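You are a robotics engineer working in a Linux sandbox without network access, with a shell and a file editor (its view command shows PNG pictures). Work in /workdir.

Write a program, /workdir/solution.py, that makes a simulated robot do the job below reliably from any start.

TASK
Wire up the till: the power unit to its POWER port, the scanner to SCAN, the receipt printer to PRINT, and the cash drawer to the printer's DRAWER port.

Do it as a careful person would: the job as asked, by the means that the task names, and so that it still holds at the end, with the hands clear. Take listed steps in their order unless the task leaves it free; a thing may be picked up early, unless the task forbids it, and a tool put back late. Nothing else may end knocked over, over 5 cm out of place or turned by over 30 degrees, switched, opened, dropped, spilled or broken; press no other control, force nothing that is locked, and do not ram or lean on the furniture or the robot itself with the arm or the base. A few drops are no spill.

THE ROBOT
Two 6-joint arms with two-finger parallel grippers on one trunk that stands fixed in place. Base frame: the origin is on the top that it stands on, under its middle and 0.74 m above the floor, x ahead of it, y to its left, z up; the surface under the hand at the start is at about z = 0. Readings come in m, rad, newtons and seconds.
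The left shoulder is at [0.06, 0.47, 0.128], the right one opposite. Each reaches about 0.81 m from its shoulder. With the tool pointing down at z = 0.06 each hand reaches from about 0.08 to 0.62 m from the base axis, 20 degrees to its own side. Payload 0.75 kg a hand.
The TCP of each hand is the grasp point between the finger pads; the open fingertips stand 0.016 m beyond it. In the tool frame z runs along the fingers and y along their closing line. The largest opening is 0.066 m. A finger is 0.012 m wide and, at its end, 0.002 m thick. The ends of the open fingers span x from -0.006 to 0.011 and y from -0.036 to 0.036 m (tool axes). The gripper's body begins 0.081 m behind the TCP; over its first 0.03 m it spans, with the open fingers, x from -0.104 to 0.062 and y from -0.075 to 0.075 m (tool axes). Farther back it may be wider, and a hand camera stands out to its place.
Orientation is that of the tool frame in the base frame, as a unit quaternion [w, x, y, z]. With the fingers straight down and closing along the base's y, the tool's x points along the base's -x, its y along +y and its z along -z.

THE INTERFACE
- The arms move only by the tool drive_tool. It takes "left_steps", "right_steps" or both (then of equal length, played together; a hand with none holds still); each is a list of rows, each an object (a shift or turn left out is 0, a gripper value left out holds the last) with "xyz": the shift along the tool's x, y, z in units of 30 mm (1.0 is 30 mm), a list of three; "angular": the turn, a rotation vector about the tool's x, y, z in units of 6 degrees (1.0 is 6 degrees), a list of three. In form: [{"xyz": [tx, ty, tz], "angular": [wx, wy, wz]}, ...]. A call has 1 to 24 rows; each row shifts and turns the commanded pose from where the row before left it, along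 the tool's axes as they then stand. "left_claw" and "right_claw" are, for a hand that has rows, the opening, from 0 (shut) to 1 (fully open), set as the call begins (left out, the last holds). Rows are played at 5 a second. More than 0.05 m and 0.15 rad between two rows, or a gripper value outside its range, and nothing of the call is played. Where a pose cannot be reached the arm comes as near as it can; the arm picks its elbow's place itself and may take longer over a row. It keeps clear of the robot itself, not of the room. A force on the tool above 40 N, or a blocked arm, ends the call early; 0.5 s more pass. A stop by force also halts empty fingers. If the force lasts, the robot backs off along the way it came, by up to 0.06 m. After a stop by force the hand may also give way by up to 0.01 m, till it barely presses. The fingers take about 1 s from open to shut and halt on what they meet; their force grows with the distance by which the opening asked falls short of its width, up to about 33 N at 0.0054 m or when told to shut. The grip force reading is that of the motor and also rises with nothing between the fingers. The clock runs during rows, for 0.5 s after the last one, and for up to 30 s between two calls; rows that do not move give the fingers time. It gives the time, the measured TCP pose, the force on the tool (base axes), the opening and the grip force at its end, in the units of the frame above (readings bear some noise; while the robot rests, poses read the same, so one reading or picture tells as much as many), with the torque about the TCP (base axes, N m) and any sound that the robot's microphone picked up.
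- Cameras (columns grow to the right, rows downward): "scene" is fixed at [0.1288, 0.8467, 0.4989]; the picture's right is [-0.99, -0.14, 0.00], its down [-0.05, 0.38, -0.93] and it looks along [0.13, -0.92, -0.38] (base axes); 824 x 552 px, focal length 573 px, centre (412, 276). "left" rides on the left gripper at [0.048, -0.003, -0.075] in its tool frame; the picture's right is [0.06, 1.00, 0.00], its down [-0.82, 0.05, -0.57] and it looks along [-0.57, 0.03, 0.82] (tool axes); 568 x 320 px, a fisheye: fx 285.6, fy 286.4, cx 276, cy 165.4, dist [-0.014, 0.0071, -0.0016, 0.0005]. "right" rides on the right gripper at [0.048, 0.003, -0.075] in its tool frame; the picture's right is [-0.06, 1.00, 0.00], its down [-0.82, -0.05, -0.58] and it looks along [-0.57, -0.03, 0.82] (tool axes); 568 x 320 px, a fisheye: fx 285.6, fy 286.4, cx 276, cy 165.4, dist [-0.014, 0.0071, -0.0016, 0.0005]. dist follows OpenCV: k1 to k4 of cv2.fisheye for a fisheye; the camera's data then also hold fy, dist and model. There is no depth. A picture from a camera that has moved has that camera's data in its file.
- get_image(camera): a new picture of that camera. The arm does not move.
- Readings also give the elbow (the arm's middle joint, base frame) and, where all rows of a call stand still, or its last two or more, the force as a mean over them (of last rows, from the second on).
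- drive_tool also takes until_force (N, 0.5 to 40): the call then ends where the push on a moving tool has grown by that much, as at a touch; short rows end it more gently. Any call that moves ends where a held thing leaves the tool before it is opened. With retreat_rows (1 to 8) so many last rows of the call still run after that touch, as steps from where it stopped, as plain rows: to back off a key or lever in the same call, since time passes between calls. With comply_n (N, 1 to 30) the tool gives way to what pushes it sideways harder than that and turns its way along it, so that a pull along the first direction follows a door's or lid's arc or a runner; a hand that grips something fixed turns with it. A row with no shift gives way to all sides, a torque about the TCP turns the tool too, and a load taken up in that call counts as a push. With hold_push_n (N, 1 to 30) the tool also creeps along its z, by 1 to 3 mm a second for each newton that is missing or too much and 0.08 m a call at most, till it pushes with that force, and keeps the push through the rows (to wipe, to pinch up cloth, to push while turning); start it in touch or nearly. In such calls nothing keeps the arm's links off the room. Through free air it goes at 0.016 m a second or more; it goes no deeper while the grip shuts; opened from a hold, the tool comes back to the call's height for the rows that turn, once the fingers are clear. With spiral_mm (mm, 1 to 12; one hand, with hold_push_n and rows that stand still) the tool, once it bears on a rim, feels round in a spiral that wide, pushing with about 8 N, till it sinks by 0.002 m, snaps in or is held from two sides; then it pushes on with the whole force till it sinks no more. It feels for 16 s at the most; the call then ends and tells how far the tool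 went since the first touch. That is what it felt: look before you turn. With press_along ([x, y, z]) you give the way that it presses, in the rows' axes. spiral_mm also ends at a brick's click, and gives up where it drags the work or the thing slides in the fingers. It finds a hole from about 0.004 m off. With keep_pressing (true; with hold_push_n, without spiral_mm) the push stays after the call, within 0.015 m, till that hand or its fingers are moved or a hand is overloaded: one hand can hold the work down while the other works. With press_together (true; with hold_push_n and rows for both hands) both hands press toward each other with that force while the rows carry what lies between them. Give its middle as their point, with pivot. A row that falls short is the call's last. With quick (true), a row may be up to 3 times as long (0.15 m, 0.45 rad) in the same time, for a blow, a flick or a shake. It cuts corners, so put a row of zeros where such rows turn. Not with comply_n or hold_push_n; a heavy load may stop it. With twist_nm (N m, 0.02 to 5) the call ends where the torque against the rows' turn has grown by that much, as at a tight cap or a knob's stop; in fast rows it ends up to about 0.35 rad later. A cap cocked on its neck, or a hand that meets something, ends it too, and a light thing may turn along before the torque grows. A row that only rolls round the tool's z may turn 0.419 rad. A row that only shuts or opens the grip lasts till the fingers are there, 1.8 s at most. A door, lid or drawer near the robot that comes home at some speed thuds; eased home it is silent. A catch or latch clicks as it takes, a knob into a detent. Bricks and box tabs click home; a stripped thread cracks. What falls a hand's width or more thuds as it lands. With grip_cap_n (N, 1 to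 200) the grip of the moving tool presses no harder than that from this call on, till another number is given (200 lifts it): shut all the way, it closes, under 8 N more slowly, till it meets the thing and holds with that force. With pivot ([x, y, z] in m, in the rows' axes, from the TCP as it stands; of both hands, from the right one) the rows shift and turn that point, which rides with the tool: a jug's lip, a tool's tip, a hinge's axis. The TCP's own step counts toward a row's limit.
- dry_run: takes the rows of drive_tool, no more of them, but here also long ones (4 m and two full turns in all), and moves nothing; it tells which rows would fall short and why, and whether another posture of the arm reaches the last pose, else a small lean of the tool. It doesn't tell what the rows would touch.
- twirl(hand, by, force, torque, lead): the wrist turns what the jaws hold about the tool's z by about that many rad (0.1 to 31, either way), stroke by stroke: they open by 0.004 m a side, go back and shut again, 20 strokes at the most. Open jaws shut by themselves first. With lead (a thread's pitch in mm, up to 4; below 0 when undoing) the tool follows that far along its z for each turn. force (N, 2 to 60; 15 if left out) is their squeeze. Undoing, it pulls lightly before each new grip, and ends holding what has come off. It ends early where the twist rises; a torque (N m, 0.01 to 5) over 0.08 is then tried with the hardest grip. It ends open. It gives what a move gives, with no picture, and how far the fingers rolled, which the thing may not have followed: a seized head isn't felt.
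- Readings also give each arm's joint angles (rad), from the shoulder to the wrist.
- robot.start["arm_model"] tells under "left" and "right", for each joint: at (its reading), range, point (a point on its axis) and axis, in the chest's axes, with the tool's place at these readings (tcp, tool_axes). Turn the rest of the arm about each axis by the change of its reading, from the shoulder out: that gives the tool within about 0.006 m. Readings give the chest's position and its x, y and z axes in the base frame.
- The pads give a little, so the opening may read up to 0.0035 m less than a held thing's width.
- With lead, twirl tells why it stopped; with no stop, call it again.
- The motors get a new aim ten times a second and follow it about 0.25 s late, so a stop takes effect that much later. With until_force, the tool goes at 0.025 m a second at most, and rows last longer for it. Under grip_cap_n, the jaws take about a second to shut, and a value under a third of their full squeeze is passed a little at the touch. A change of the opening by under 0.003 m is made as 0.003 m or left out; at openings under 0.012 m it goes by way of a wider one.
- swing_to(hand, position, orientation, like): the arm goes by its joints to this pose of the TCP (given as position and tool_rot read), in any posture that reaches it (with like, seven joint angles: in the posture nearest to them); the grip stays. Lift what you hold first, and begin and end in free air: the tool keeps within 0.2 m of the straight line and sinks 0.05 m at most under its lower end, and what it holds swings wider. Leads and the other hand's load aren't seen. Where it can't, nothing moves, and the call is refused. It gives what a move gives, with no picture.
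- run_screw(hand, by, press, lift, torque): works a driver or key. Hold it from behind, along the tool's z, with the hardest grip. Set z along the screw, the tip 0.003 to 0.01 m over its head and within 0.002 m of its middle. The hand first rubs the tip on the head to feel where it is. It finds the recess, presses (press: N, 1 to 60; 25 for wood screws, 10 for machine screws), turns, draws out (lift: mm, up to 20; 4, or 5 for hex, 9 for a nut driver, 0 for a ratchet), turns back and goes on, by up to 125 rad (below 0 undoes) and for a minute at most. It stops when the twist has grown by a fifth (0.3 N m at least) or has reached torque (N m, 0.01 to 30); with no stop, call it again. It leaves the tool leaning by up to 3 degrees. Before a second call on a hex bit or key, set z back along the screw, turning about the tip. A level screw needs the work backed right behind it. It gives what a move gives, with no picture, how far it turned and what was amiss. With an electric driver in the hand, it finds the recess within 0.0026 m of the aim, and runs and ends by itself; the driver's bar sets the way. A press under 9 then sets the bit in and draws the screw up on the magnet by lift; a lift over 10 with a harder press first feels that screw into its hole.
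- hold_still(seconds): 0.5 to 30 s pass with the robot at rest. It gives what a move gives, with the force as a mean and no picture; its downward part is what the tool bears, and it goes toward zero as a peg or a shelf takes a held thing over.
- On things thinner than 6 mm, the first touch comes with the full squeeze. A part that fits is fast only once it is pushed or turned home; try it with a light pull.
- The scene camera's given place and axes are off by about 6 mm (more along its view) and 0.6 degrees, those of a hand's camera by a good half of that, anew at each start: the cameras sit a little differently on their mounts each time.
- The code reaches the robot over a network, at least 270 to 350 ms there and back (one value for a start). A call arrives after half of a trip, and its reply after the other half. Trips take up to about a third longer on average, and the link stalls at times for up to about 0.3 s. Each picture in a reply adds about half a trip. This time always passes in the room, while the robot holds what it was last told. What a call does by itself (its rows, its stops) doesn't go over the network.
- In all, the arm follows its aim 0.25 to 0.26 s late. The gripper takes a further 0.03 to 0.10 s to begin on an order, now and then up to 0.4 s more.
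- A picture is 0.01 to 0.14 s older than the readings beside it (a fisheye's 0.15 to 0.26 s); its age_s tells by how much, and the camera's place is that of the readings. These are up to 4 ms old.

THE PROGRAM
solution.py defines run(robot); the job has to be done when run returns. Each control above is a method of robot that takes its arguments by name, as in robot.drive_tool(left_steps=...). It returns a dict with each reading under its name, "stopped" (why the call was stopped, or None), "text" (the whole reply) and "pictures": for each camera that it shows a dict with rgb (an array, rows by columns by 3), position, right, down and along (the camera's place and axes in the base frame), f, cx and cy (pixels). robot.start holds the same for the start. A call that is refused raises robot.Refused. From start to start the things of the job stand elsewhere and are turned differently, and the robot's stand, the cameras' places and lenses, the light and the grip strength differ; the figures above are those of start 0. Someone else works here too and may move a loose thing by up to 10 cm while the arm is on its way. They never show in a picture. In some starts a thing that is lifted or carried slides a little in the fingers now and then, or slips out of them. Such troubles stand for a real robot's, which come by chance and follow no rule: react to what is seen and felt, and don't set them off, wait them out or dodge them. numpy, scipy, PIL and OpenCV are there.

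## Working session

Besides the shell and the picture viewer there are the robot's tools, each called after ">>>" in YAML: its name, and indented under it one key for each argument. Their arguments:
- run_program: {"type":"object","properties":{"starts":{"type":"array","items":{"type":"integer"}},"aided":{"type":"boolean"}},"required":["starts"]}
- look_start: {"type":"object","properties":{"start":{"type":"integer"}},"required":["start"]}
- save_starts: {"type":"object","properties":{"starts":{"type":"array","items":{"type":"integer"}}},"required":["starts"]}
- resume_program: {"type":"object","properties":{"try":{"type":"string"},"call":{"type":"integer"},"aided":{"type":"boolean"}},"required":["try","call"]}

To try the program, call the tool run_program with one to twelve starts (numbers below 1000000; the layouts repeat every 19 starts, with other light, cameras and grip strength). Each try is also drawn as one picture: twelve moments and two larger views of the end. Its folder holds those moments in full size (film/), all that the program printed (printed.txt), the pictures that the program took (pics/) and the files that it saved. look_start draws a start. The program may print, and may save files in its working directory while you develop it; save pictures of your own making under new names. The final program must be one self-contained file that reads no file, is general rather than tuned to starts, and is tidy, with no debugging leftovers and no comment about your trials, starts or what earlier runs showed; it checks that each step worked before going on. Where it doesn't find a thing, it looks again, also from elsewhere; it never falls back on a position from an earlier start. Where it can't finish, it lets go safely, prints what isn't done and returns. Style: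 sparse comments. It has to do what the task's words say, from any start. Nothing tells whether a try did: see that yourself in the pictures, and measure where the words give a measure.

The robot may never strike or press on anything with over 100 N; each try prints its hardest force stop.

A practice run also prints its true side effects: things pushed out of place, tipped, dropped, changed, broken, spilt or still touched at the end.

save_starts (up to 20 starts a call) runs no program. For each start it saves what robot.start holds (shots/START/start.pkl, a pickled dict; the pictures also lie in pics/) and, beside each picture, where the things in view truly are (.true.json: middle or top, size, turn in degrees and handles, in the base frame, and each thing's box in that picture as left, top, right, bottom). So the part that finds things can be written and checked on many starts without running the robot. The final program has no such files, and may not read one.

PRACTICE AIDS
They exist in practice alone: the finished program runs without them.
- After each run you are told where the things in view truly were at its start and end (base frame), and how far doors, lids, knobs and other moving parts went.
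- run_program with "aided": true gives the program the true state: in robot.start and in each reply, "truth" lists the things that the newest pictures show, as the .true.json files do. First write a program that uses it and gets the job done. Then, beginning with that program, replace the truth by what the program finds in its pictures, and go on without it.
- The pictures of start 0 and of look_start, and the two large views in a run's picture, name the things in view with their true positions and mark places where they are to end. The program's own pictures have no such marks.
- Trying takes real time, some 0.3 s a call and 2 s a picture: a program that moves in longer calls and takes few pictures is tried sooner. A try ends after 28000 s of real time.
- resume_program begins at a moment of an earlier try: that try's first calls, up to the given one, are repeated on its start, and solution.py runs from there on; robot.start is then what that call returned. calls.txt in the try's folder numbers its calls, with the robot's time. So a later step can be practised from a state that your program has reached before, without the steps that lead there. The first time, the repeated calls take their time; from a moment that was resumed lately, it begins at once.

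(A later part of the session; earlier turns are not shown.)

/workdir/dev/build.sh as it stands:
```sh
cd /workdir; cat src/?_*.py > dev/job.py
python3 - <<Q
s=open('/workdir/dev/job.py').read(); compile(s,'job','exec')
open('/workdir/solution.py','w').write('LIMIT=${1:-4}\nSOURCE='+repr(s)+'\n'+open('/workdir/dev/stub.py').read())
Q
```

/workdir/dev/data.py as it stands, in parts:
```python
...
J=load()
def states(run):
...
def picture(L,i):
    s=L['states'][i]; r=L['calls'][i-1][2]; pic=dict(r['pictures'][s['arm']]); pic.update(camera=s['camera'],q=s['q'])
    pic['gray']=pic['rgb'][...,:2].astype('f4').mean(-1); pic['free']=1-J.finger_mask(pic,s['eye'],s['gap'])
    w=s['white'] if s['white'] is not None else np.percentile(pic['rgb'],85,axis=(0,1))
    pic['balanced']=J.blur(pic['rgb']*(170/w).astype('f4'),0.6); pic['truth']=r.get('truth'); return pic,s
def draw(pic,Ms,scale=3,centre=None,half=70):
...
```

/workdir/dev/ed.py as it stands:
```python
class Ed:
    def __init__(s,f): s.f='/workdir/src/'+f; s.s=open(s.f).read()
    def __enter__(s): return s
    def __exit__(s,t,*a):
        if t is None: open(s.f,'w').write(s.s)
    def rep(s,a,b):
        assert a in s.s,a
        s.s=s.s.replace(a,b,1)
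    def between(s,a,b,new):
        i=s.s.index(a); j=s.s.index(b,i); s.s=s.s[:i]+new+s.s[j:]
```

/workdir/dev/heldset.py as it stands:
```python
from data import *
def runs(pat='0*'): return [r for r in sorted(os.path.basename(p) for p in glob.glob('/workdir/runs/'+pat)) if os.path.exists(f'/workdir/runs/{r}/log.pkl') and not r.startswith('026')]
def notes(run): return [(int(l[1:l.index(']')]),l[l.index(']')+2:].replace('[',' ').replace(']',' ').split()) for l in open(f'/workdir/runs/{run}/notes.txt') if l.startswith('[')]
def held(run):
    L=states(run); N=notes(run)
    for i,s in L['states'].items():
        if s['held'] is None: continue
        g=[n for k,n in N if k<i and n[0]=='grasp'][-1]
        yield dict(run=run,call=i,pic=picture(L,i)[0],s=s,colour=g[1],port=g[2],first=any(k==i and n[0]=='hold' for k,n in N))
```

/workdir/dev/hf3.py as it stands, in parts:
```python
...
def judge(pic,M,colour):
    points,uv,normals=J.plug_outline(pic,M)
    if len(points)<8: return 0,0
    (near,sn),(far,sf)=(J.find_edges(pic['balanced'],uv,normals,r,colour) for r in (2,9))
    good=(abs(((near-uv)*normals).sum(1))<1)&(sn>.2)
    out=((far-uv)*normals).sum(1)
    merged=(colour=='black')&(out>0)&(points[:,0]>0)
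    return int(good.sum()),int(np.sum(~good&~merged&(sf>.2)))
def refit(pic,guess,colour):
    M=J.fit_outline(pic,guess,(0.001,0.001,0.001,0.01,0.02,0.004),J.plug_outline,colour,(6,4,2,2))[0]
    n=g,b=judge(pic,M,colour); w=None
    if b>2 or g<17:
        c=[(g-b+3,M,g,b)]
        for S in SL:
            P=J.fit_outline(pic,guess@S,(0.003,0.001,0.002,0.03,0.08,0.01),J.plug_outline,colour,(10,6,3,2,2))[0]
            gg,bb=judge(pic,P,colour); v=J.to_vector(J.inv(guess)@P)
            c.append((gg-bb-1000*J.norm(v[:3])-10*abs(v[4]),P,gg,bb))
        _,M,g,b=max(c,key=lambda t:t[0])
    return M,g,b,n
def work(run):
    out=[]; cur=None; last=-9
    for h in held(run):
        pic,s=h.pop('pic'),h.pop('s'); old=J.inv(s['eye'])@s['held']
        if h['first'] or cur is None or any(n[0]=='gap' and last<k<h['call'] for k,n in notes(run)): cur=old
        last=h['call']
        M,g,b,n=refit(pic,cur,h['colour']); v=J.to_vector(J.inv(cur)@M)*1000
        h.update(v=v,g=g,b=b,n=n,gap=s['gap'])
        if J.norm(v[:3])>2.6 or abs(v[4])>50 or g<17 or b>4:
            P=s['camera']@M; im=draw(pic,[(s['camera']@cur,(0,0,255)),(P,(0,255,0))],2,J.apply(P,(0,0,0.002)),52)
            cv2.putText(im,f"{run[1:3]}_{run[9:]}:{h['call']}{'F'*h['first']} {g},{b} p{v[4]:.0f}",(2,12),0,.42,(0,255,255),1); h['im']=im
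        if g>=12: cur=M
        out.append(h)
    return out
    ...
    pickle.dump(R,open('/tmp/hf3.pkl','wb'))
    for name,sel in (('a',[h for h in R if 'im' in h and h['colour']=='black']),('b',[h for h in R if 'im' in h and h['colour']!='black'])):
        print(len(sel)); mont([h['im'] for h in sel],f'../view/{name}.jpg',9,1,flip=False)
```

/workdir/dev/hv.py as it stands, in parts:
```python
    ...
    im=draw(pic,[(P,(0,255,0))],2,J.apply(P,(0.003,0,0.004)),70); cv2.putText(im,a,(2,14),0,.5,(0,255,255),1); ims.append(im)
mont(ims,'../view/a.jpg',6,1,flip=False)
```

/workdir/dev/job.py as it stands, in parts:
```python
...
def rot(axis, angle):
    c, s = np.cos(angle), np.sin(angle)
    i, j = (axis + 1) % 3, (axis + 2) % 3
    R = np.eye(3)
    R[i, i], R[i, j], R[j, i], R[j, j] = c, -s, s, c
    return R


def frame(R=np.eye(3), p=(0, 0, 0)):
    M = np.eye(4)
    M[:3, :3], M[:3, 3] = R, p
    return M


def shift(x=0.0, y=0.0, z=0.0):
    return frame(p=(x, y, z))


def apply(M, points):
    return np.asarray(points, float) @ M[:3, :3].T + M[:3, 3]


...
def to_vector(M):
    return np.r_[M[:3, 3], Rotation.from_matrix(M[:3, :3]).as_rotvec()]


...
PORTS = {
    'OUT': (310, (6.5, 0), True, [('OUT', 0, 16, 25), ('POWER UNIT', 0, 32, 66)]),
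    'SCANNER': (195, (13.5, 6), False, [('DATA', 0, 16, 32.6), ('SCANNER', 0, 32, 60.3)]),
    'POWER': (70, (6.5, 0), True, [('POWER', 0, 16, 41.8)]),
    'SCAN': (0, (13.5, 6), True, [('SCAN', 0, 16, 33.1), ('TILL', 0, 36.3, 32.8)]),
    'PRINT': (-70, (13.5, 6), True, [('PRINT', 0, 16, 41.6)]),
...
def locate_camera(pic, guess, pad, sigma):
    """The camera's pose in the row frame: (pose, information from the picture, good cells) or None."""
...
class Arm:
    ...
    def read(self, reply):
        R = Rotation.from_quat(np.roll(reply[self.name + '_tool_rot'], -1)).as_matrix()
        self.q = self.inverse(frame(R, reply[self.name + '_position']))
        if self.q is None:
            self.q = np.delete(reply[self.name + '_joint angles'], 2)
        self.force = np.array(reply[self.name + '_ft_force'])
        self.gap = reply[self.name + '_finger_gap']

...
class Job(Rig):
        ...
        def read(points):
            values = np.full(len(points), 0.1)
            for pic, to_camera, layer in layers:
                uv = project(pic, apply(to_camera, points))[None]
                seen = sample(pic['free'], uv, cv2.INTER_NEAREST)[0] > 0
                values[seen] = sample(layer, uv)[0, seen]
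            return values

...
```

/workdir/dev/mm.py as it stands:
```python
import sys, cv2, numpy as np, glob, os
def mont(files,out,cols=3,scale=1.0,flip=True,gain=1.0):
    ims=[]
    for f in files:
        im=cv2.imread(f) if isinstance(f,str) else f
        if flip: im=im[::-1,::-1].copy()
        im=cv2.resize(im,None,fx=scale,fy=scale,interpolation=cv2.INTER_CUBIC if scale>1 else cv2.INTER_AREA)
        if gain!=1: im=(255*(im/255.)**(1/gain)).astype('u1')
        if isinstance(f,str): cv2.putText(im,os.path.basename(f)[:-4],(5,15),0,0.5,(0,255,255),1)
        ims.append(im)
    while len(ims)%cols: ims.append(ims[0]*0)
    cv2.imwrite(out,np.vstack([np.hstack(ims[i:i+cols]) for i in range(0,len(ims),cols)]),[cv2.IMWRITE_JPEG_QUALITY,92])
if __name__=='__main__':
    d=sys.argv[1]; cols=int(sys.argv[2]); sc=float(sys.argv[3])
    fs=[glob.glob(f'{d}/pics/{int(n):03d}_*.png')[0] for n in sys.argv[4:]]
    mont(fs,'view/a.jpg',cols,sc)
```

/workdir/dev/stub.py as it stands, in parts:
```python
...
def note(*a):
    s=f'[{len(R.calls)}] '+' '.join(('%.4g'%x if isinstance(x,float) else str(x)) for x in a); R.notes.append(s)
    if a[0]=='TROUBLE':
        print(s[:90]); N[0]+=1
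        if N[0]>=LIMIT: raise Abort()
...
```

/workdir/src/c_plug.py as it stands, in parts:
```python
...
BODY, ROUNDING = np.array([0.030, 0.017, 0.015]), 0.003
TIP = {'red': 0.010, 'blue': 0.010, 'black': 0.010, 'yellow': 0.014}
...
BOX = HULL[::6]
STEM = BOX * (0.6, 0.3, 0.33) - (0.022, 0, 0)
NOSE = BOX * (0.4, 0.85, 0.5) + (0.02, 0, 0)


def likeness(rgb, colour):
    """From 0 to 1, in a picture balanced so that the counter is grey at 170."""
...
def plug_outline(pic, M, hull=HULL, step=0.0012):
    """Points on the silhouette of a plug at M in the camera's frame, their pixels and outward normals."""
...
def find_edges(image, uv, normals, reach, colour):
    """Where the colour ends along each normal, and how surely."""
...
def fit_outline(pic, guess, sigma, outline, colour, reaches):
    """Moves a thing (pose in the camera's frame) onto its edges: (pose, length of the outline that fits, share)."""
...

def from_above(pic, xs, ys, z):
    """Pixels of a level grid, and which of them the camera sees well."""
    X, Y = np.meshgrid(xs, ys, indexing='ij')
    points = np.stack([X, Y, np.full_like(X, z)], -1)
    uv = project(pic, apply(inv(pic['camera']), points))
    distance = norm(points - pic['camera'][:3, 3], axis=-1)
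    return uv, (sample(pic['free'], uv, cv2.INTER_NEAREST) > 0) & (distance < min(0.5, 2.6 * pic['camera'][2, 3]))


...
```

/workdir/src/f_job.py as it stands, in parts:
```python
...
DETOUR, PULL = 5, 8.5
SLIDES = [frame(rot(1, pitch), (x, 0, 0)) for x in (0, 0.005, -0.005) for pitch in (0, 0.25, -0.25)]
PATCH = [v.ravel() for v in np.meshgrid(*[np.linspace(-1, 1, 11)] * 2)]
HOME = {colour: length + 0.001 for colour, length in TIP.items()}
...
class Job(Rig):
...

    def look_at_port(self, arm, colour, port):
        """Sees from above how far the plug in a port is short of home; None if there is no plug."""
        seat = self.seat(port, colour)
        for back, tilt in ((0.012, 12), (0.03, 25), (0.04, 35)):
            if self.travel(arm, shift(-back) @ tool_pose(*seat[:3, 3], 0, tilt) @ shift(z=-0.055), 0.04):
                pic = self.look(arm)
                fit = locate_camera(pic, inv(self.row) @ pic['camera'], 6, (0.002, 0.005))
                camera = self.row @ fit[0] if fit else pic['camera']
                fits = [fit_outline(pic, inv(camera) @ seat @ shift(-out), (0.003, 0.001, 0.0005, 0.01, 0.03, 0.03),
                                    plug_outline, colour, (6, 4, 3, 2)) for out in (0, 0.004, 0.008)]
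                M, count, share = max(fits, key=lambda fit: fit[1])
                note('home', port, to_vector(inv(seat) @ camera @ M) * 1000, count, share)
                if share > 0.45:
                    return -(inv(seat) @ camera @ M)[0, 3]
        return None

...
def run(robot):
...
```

View /workdir/view/a.jpg

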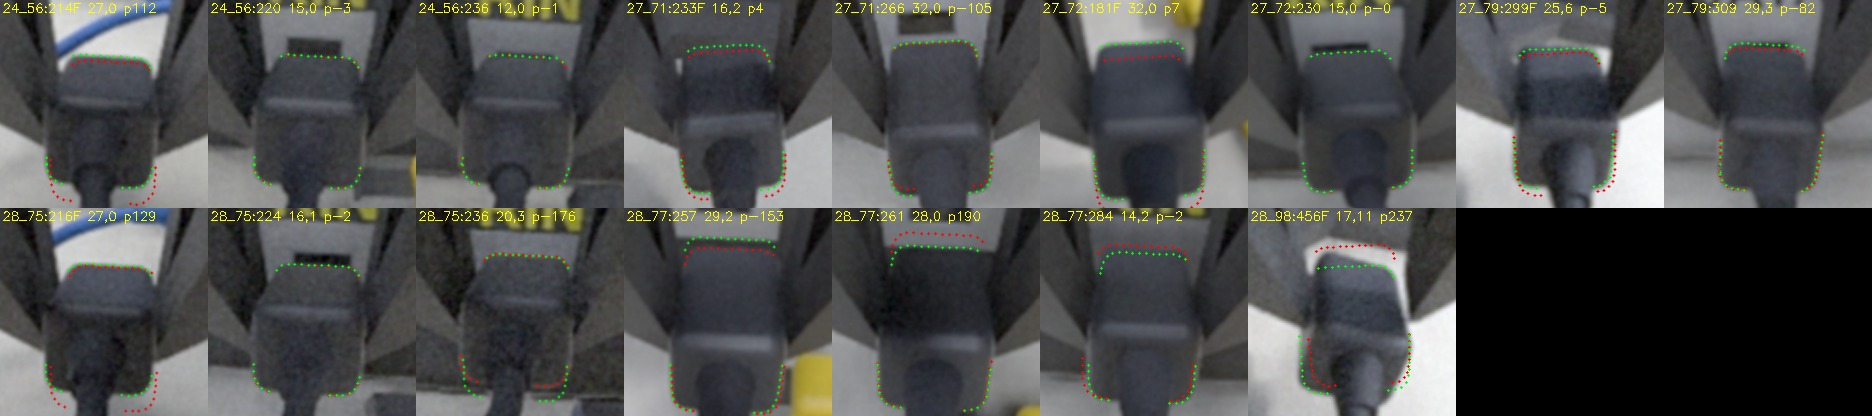

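View /workdir/view/b.jpg

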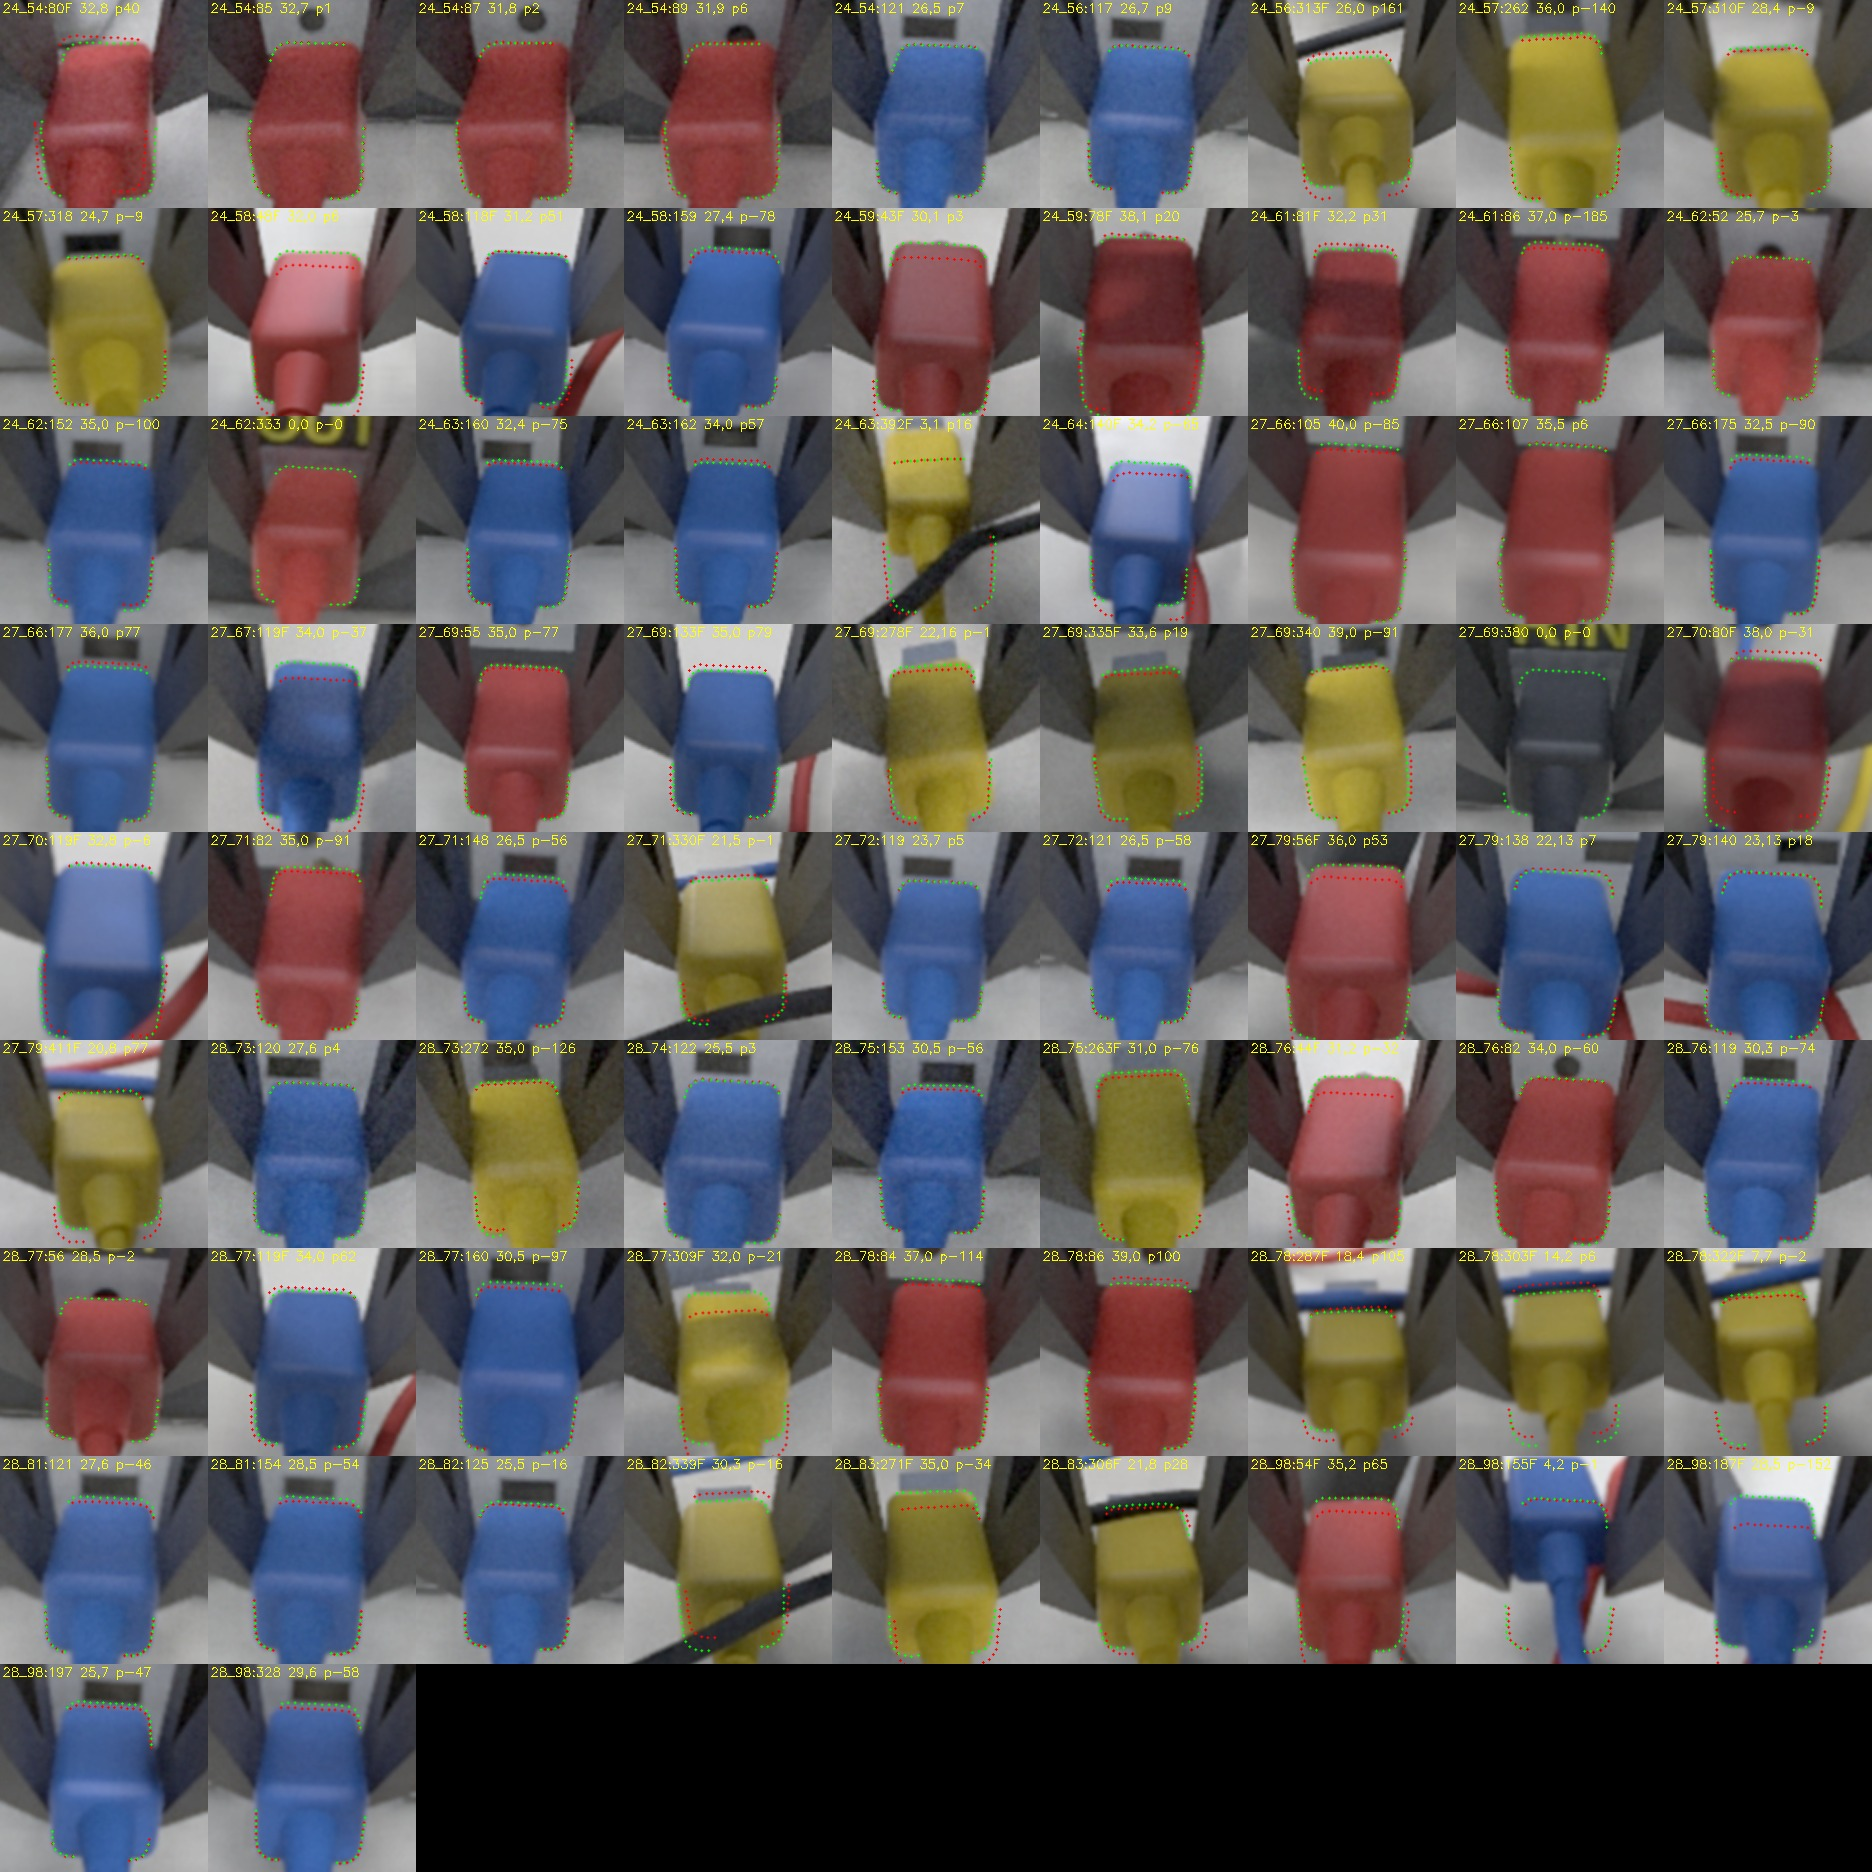

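```bash
cd /workdir/dev; python3 - <<'Q'
s=open('hf3.py').read()
s=s.replace("""    merged=(colour=='black')&(out>0)&(points[:,0]>0)
    return int(good.sum()),int(np.sum(~good&~merged&(sf>.2)))""","""    merged=np.where(sf>.2,(out>0)&(points[:,0]>0),colour=='black')
    return int(good.sum()),int(np.sum(~good&~merged))""").replace("if b>2 or g<17:","if b>3 or g<15:").replace("g<17 or b>4","g-b<15 or b>6")
s=s.replace("(('a',[h for h in R if 'im' in h and h['colour']=='black']),('b',[h for h in R if 'im' in h and h['colour']!='black']))","[('a',sorted([h for h in R if 'im' in h],key=lambda h:(h['first'],h['colour'])))]")
open('hf3.py','w').write(s)
Q
time OMP_NUM_THREADS=1 python3 hf3.py
```

```text
58
real	0m14.547s
user	0m26.533s
sys	0m0.750s
```

View /workdir/view/a.jpg

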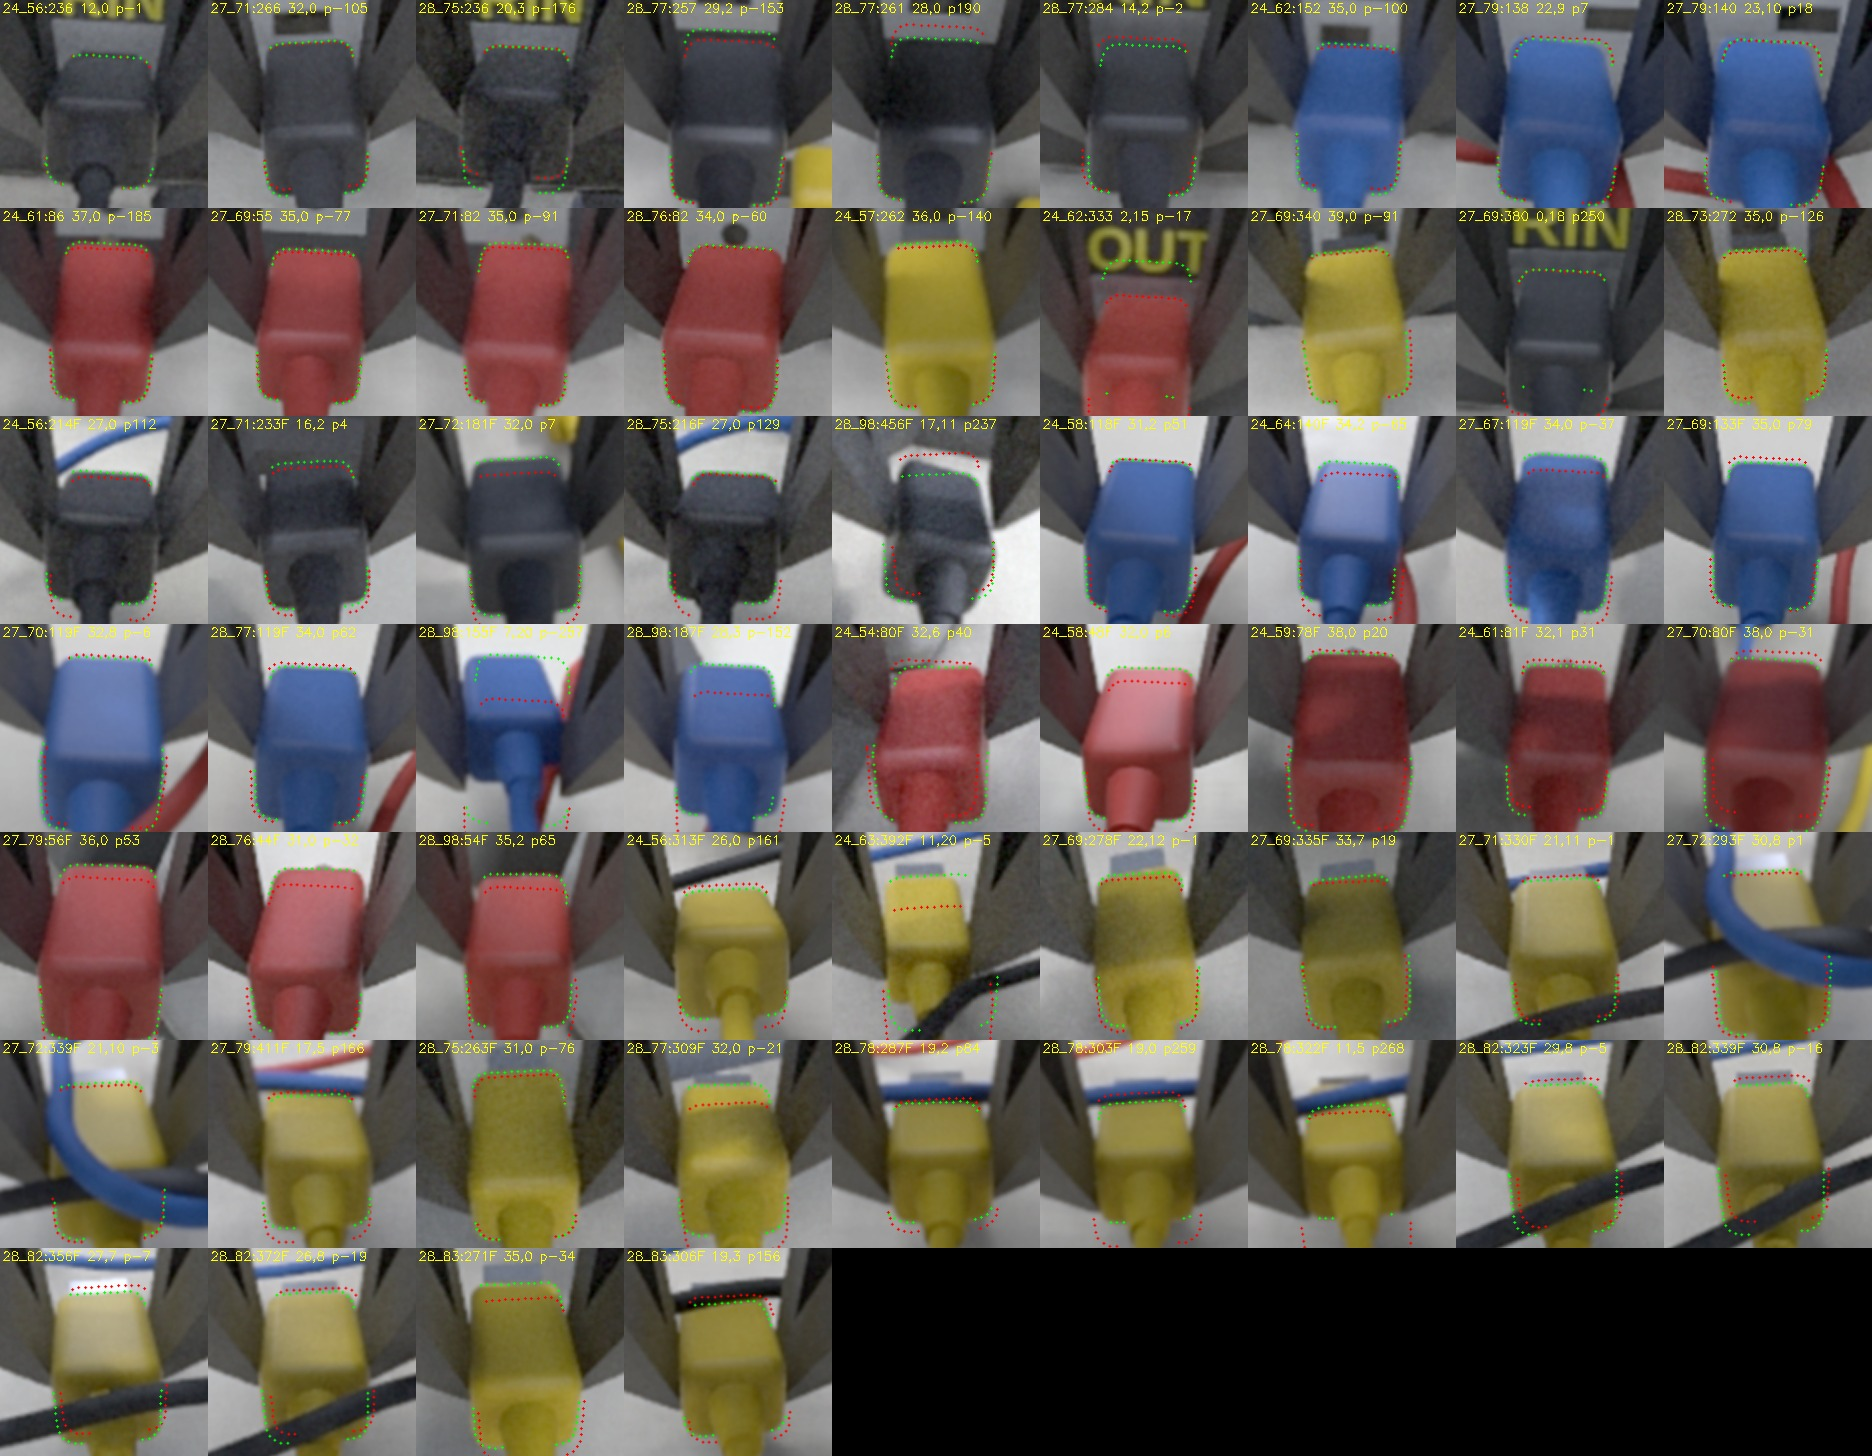

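```bash
cd /workdir/dev; python3 - <<'Q'
from ed import Ed
with Ed('c_plug.py') as e:
    e.rep('''def from_above(pic, xs, ys, z):''','''def judge_held(pic, M, colour):
    """How many points of a held plug's outline the picture bears out, and how many it contradicts."""
    points, uv, normals = plug_outline(pic, M)
    if len(points) < 8:
        return 0, 0
    (near, sure), (far, seen) = (find_edges(pic['balanced'], uv, normals, reach, colour) for reach in (2, 9))
    good = (abs(((near - uv) * normals).sum(1)) < 1) & (sure > 0.2)
    # The front edge can merge with the hole or a dark housing behind it.
    merged = np.where(seen > 0.2, (((far - uv) * normals).sum(1) > 0) & (points[:, 0] > 0), colour == 'black')
    return int(good.sum()), int(np.sum(~good & ~merged))


def fit_held(pic, colour, guess):
    """A plug in the fingers that may have slid from `guess` (camera frame): its pose and how well that fits."""
    M = fit_outline(pic, guess, (0.001, 0.001, 0.001, 0.01, 0.02, 0.004), plug_outline, colour, (6, 4, 2, 2))[0]
    good, bad = judge_held(pic, M, colour)
    fits = [(good - bad + 3, M, good - bad)]
    for slide in SLIDES if bad > 3 or good < 15 else ():
        M = fit_outline(pic, guess @ slide, (0.003, 0.001, 0.002, 0.03, 0.08, 0.01), plug_outline, colour, (10, 6, 3, 2, 2))[0]
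        support, slid = np.subtract(*judge_held(pic, M, colour)), to_vector(inv(guess) @ M)
        fits.append((support - 1000 * norm(slid[:3]) - 10 * abs(slid[4]), M, support))
    return max(fits, key=lambda fit: fit[0])[1:]


def fit_plugged(pic, colour, seat):
    """The pose of a plug that is home at `seat` (camera frame) or hangs part way out; None if there is none."""
    mouth = shift(BODY[0] / 2 + 0.004)
    straight = [shift(-out) for out in (0, 0.004, 0.008)]
    askew = [shift(-out) @ mouth @ frame(rot(2, yaw) @ rot(1, droop)) @ inv(mouth)
             for out, yaw, droop in itertools.product((0.005, 0.009), (0, 0.15, -0.15), (0, -0.2))]
    for starts, sigma, least in ((straight, (0.003, 0.001, 0.0005, 0.01, 0.03, 0.03), 0.45),
                                 (askew, (0.003, 0.002, 0.001, 0.05, 0.08, 0.08), 0.55)):
        fits = [fit_outline(pic, seat @ start, sigma, plug_outline, colour, (6, 4, 3, 2)) for start in starts]
        M, count, share = max(fits, key=lambda fit: fit[1])
        note('home', starts is askew, to_vector(inv(seat) @ M) * 1000, count, share)
        if share > least:
            return M
    return None


def from_above(pic, xs, ys, z):''')
    e.rep("""NOSE = BOX * (0.4, 0.85, 0.5) + (0.02, 0, 0)
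""","""NOSE = BOX * (0.4, 0.85, 0.5) + (0.02, 0, 0)
SLIDES = [frame(rot(1, pitch), (x / 1000, 0, z / 1000))
          for x, z in ((0, 0), (5, 0), (-5, 0), (0, 3), (0, 6), (0, -3)) for pitch in (0, 0.25, -0.25)]
""")
with Ed('f_job.py') as e:
    e.rep("SLIDES = [frame(rot(1, pitch), (x, 0, 0)) for x in (0, 0.005, -0.005) for pitch in (0, 0.25, -0.25)]\n","")
Q
sh build.sh 8; cat > lp.py <<'Q'
from heldset import *
from mm import mont
import multiprocessing as mp
cv2.setNumThreads(1)
def work(run):
    out=[]; L=states(run); N=notes(run)
    for i,s in L['states'].items():
        if s['caller']!='look_at_port': continue
        n=[n for k,n in N if k==i and n[0]=='home'][0]; port=n[1]
        pic,_=picture(L,i); fit=J.locate_camera(pic,J.inv(s['row'])@pic['camera'],6,(0.002,0.005)); cam=s['row']@fit[0] if fit else pic['camera']
        col={p:c for c,*ps in J.LEADS for p in ps}
        tests=[(port,col[port],'own')] if float(n[-1])<0.6 or float(n[2])<-2 else []
        for a,b in (('SCAN','PRINT'),('POWER','SCAN'),('PRINTER','DRAWER')):
            if port==a and b not in s['seated'] : tests.append((b,'black','empty'))
        if port in('DRAWER','SCANNER') and float(n[-1])<0.1 and '98' not in run: tests.append((port,'black','empty'))
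        for p,c,kind in tests:
            seat=s['row']@J.shift(J.HOME[c]-J.TIP[c]-.015,J.PORTS[p][0]/1000); log=[]
            J.fit_plugged.__globals__['note']=lambda *a:log.append(a)
            M=J.fit_plugged(pic,c,J.inv(cam)@seat); im=None
            if kind=='own' or M is not None:
                im=draw(pic,[] if M is None else [(pic['camera']@M,(0,255,0))],2,J.apply(pic['camera']@J.inv(cam)@seat,(0,0,0)),55); cv2.putText(im,f'{run[9:]}:{i} {p} {kind}',(2,12),0,.42,(0,255,255),1)
            out.append((run,i,p,kind,[round(a[-1],2) for a in log],log[-1][2],im))
    return out
if __name__=='__main__':
    np.set_printoptions(suppress=True,precision=1,linewidth=200)
    with mp.Pool(2) as p: R=sum(p.map(work,runs(),1),[])
    for r in R:
        if r[-1] is not None: print(*r[:-1])
    for p in ('PRINT','SCAN','DRAWER','SCANNER'):
        v=np.array([r[4] for r in R if r[3]=='empty' and r[2]==p and len(r[4])==2]); print(p,len(v),np.sort(v,0)[-4:].T if len(v) else '')
    mont([r[-1] for r in R if r[-1] is not None],'../view/a.jpg',8,1,flip=False)
Q
time OMP_NUM_THREADS=1 python3 lp.py
```

```text
024_start55 285 DRAWER own [np.float64(1.0)] [-4.1 -0.7 -0.6  0.6 13.2 14.5]
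024_start57 208 PRINT own [np.float64(0.51)] [-0.4 -0.8 -0.1  0.2  1.1 25.3]
024_start57 346 PRINT own [np.float64(0.58)] [-0.5  0.2 -0.2  0.4 -4.7 -4.8]
024_start58 249 PRINT own [np.float64(0.6)] [ 0.2 -0.3 -0.1  0.2 -4.5  4.8]
024_start58 419 PRINT own [np.float64(0.16), np.float64(0.19)] [ -10.7   -2.2   -4.4   34.  -193.    91.9]
024_start58 421 PRINT own [np.float64(0.18), np.float64(0.21)] [  -3.6   -1.6   -3.4   -0.5 -206.3  -11.5]
024_start58 423 PRINT own [np.float64(0.24), np.float64(0.32)] [  -4.1    1.4   -3.8   -0.6 -155.9   33.4]
024_start62 241 PRINT own [np.float64(0.6)] [-1.2  0.2 -0.4  0.5 12.6  0.9]
024_start64 159 SCANNER own [np.float64(0.0), np.float64(0.0)] [-5.  0.  0. -0.  0.  0.]
024_start64 161 SCANNER own [np.float64(0.03), np.float64(0.06)] [ -4.9  -3.7  -0.    2.8   1.7 134.9]
024_start64 163 SCANNER own [np.float64(0.07), np.float64(0.12)] [ -6.6  -1.8  -0.4  -0.5  28.9 -25.7]
027_start67 137 SCANNER own [np.float64(0.0), np.float64(0.0)] [-5. -0.  0.  0.  0.  0.]
027_start67 139 SCANNER own [np.float64(0.1), np.float64(0.11)] [-5.7 -0.  -0.1 -1.6  5.9  2.7]
027_start67 141 SCANNER own [np.float64(0.15), np.float64(0.19)] [  -4.4   -1.5   -3.7    8.3 -198.8  -28. ]
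028_start77 277 PRINT own [np.float64(0.69)] [-5.9  0.3 -0.5 -0.3  9.  -8.7]
028_start80 262 PRINT own [np.float64(0.19), np.float64(0.8)] [  -4.6    3.4   -3.6   47.6 -163.8 -123. ]
028_start80 264 PRINT own [np.float64(0.37), np.float64(0.49)] [  -2.9    3.3   -3.4   14.9 -217.3 -155.2]
028_start80 266 PRINT own [np.float64(0.36), np.float64(0.45)] [  -2.1    3.3   -3.3    3.4 -107.  -153.8]
028_start82 411 DRAWER own [np.float64(0.0), np.float64(0.0)] [-5. -0.  0. -0. -0. -0.]
028_start82 413 DRAWER own [np.float64(0.0), np.float64(0.0)] [-5.  0.  0. -0.  0.  0.]
028_start82 415 DRAWER own [np.float64(0.0), np.float64(0.0)] [-5. -0.  0.  0.  0. -0.]
028_start83 346 DRAWER own [np.float64(0.0), np.float64(0.0)] [-5. -0. -0. -0. -0.  0.]
028_start83 348 DRAWER own [np.float64(0.0), np.float64(0.0)] [-5.  0.  0.  0.  0. -0.]
028_start83 350 DRAWER own [np.float64(0.0), np.float64(0.0)] [-5.  0.  0.  0.  0.  0.]
028_start98 208 SCANNER own [np.float64(0.06), np.float64(0.84)] [  -6.9   -5.    -5.2  -44.4 -182.9  198.3]
028_start98 210 SCANNER own [np.float64(0.08), np.float64(0.97)] [  -6.7   -4.8   -4.8  -14.2 -168.5  196.9]
028_start98 213 SCANNER own [np.float64(0.2), np.float64(0.94)] [  -6.3   -4.8   -4.4   16.5 -216.7  189.4]
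PRINT 30 [[0.1 0.1 0.1 0.2]
 [0.2 0.2 0.2 0.2]]
SCAN 30 [[0.  0.  0.1 0.2]
 [0.2 0.2 0.2 0.2]]
DRAWER 35 [[0.2 0.2 0.3 0.3]
 [0.2 0.3 0.3 0.4]]
SCANNER 5 [[0.2 0.2 0.2 0.3]
 [0.2 0.3 0.3 0.3]]
real	0m29.713s
user	0m57.307s
sys	0m0.717s
```

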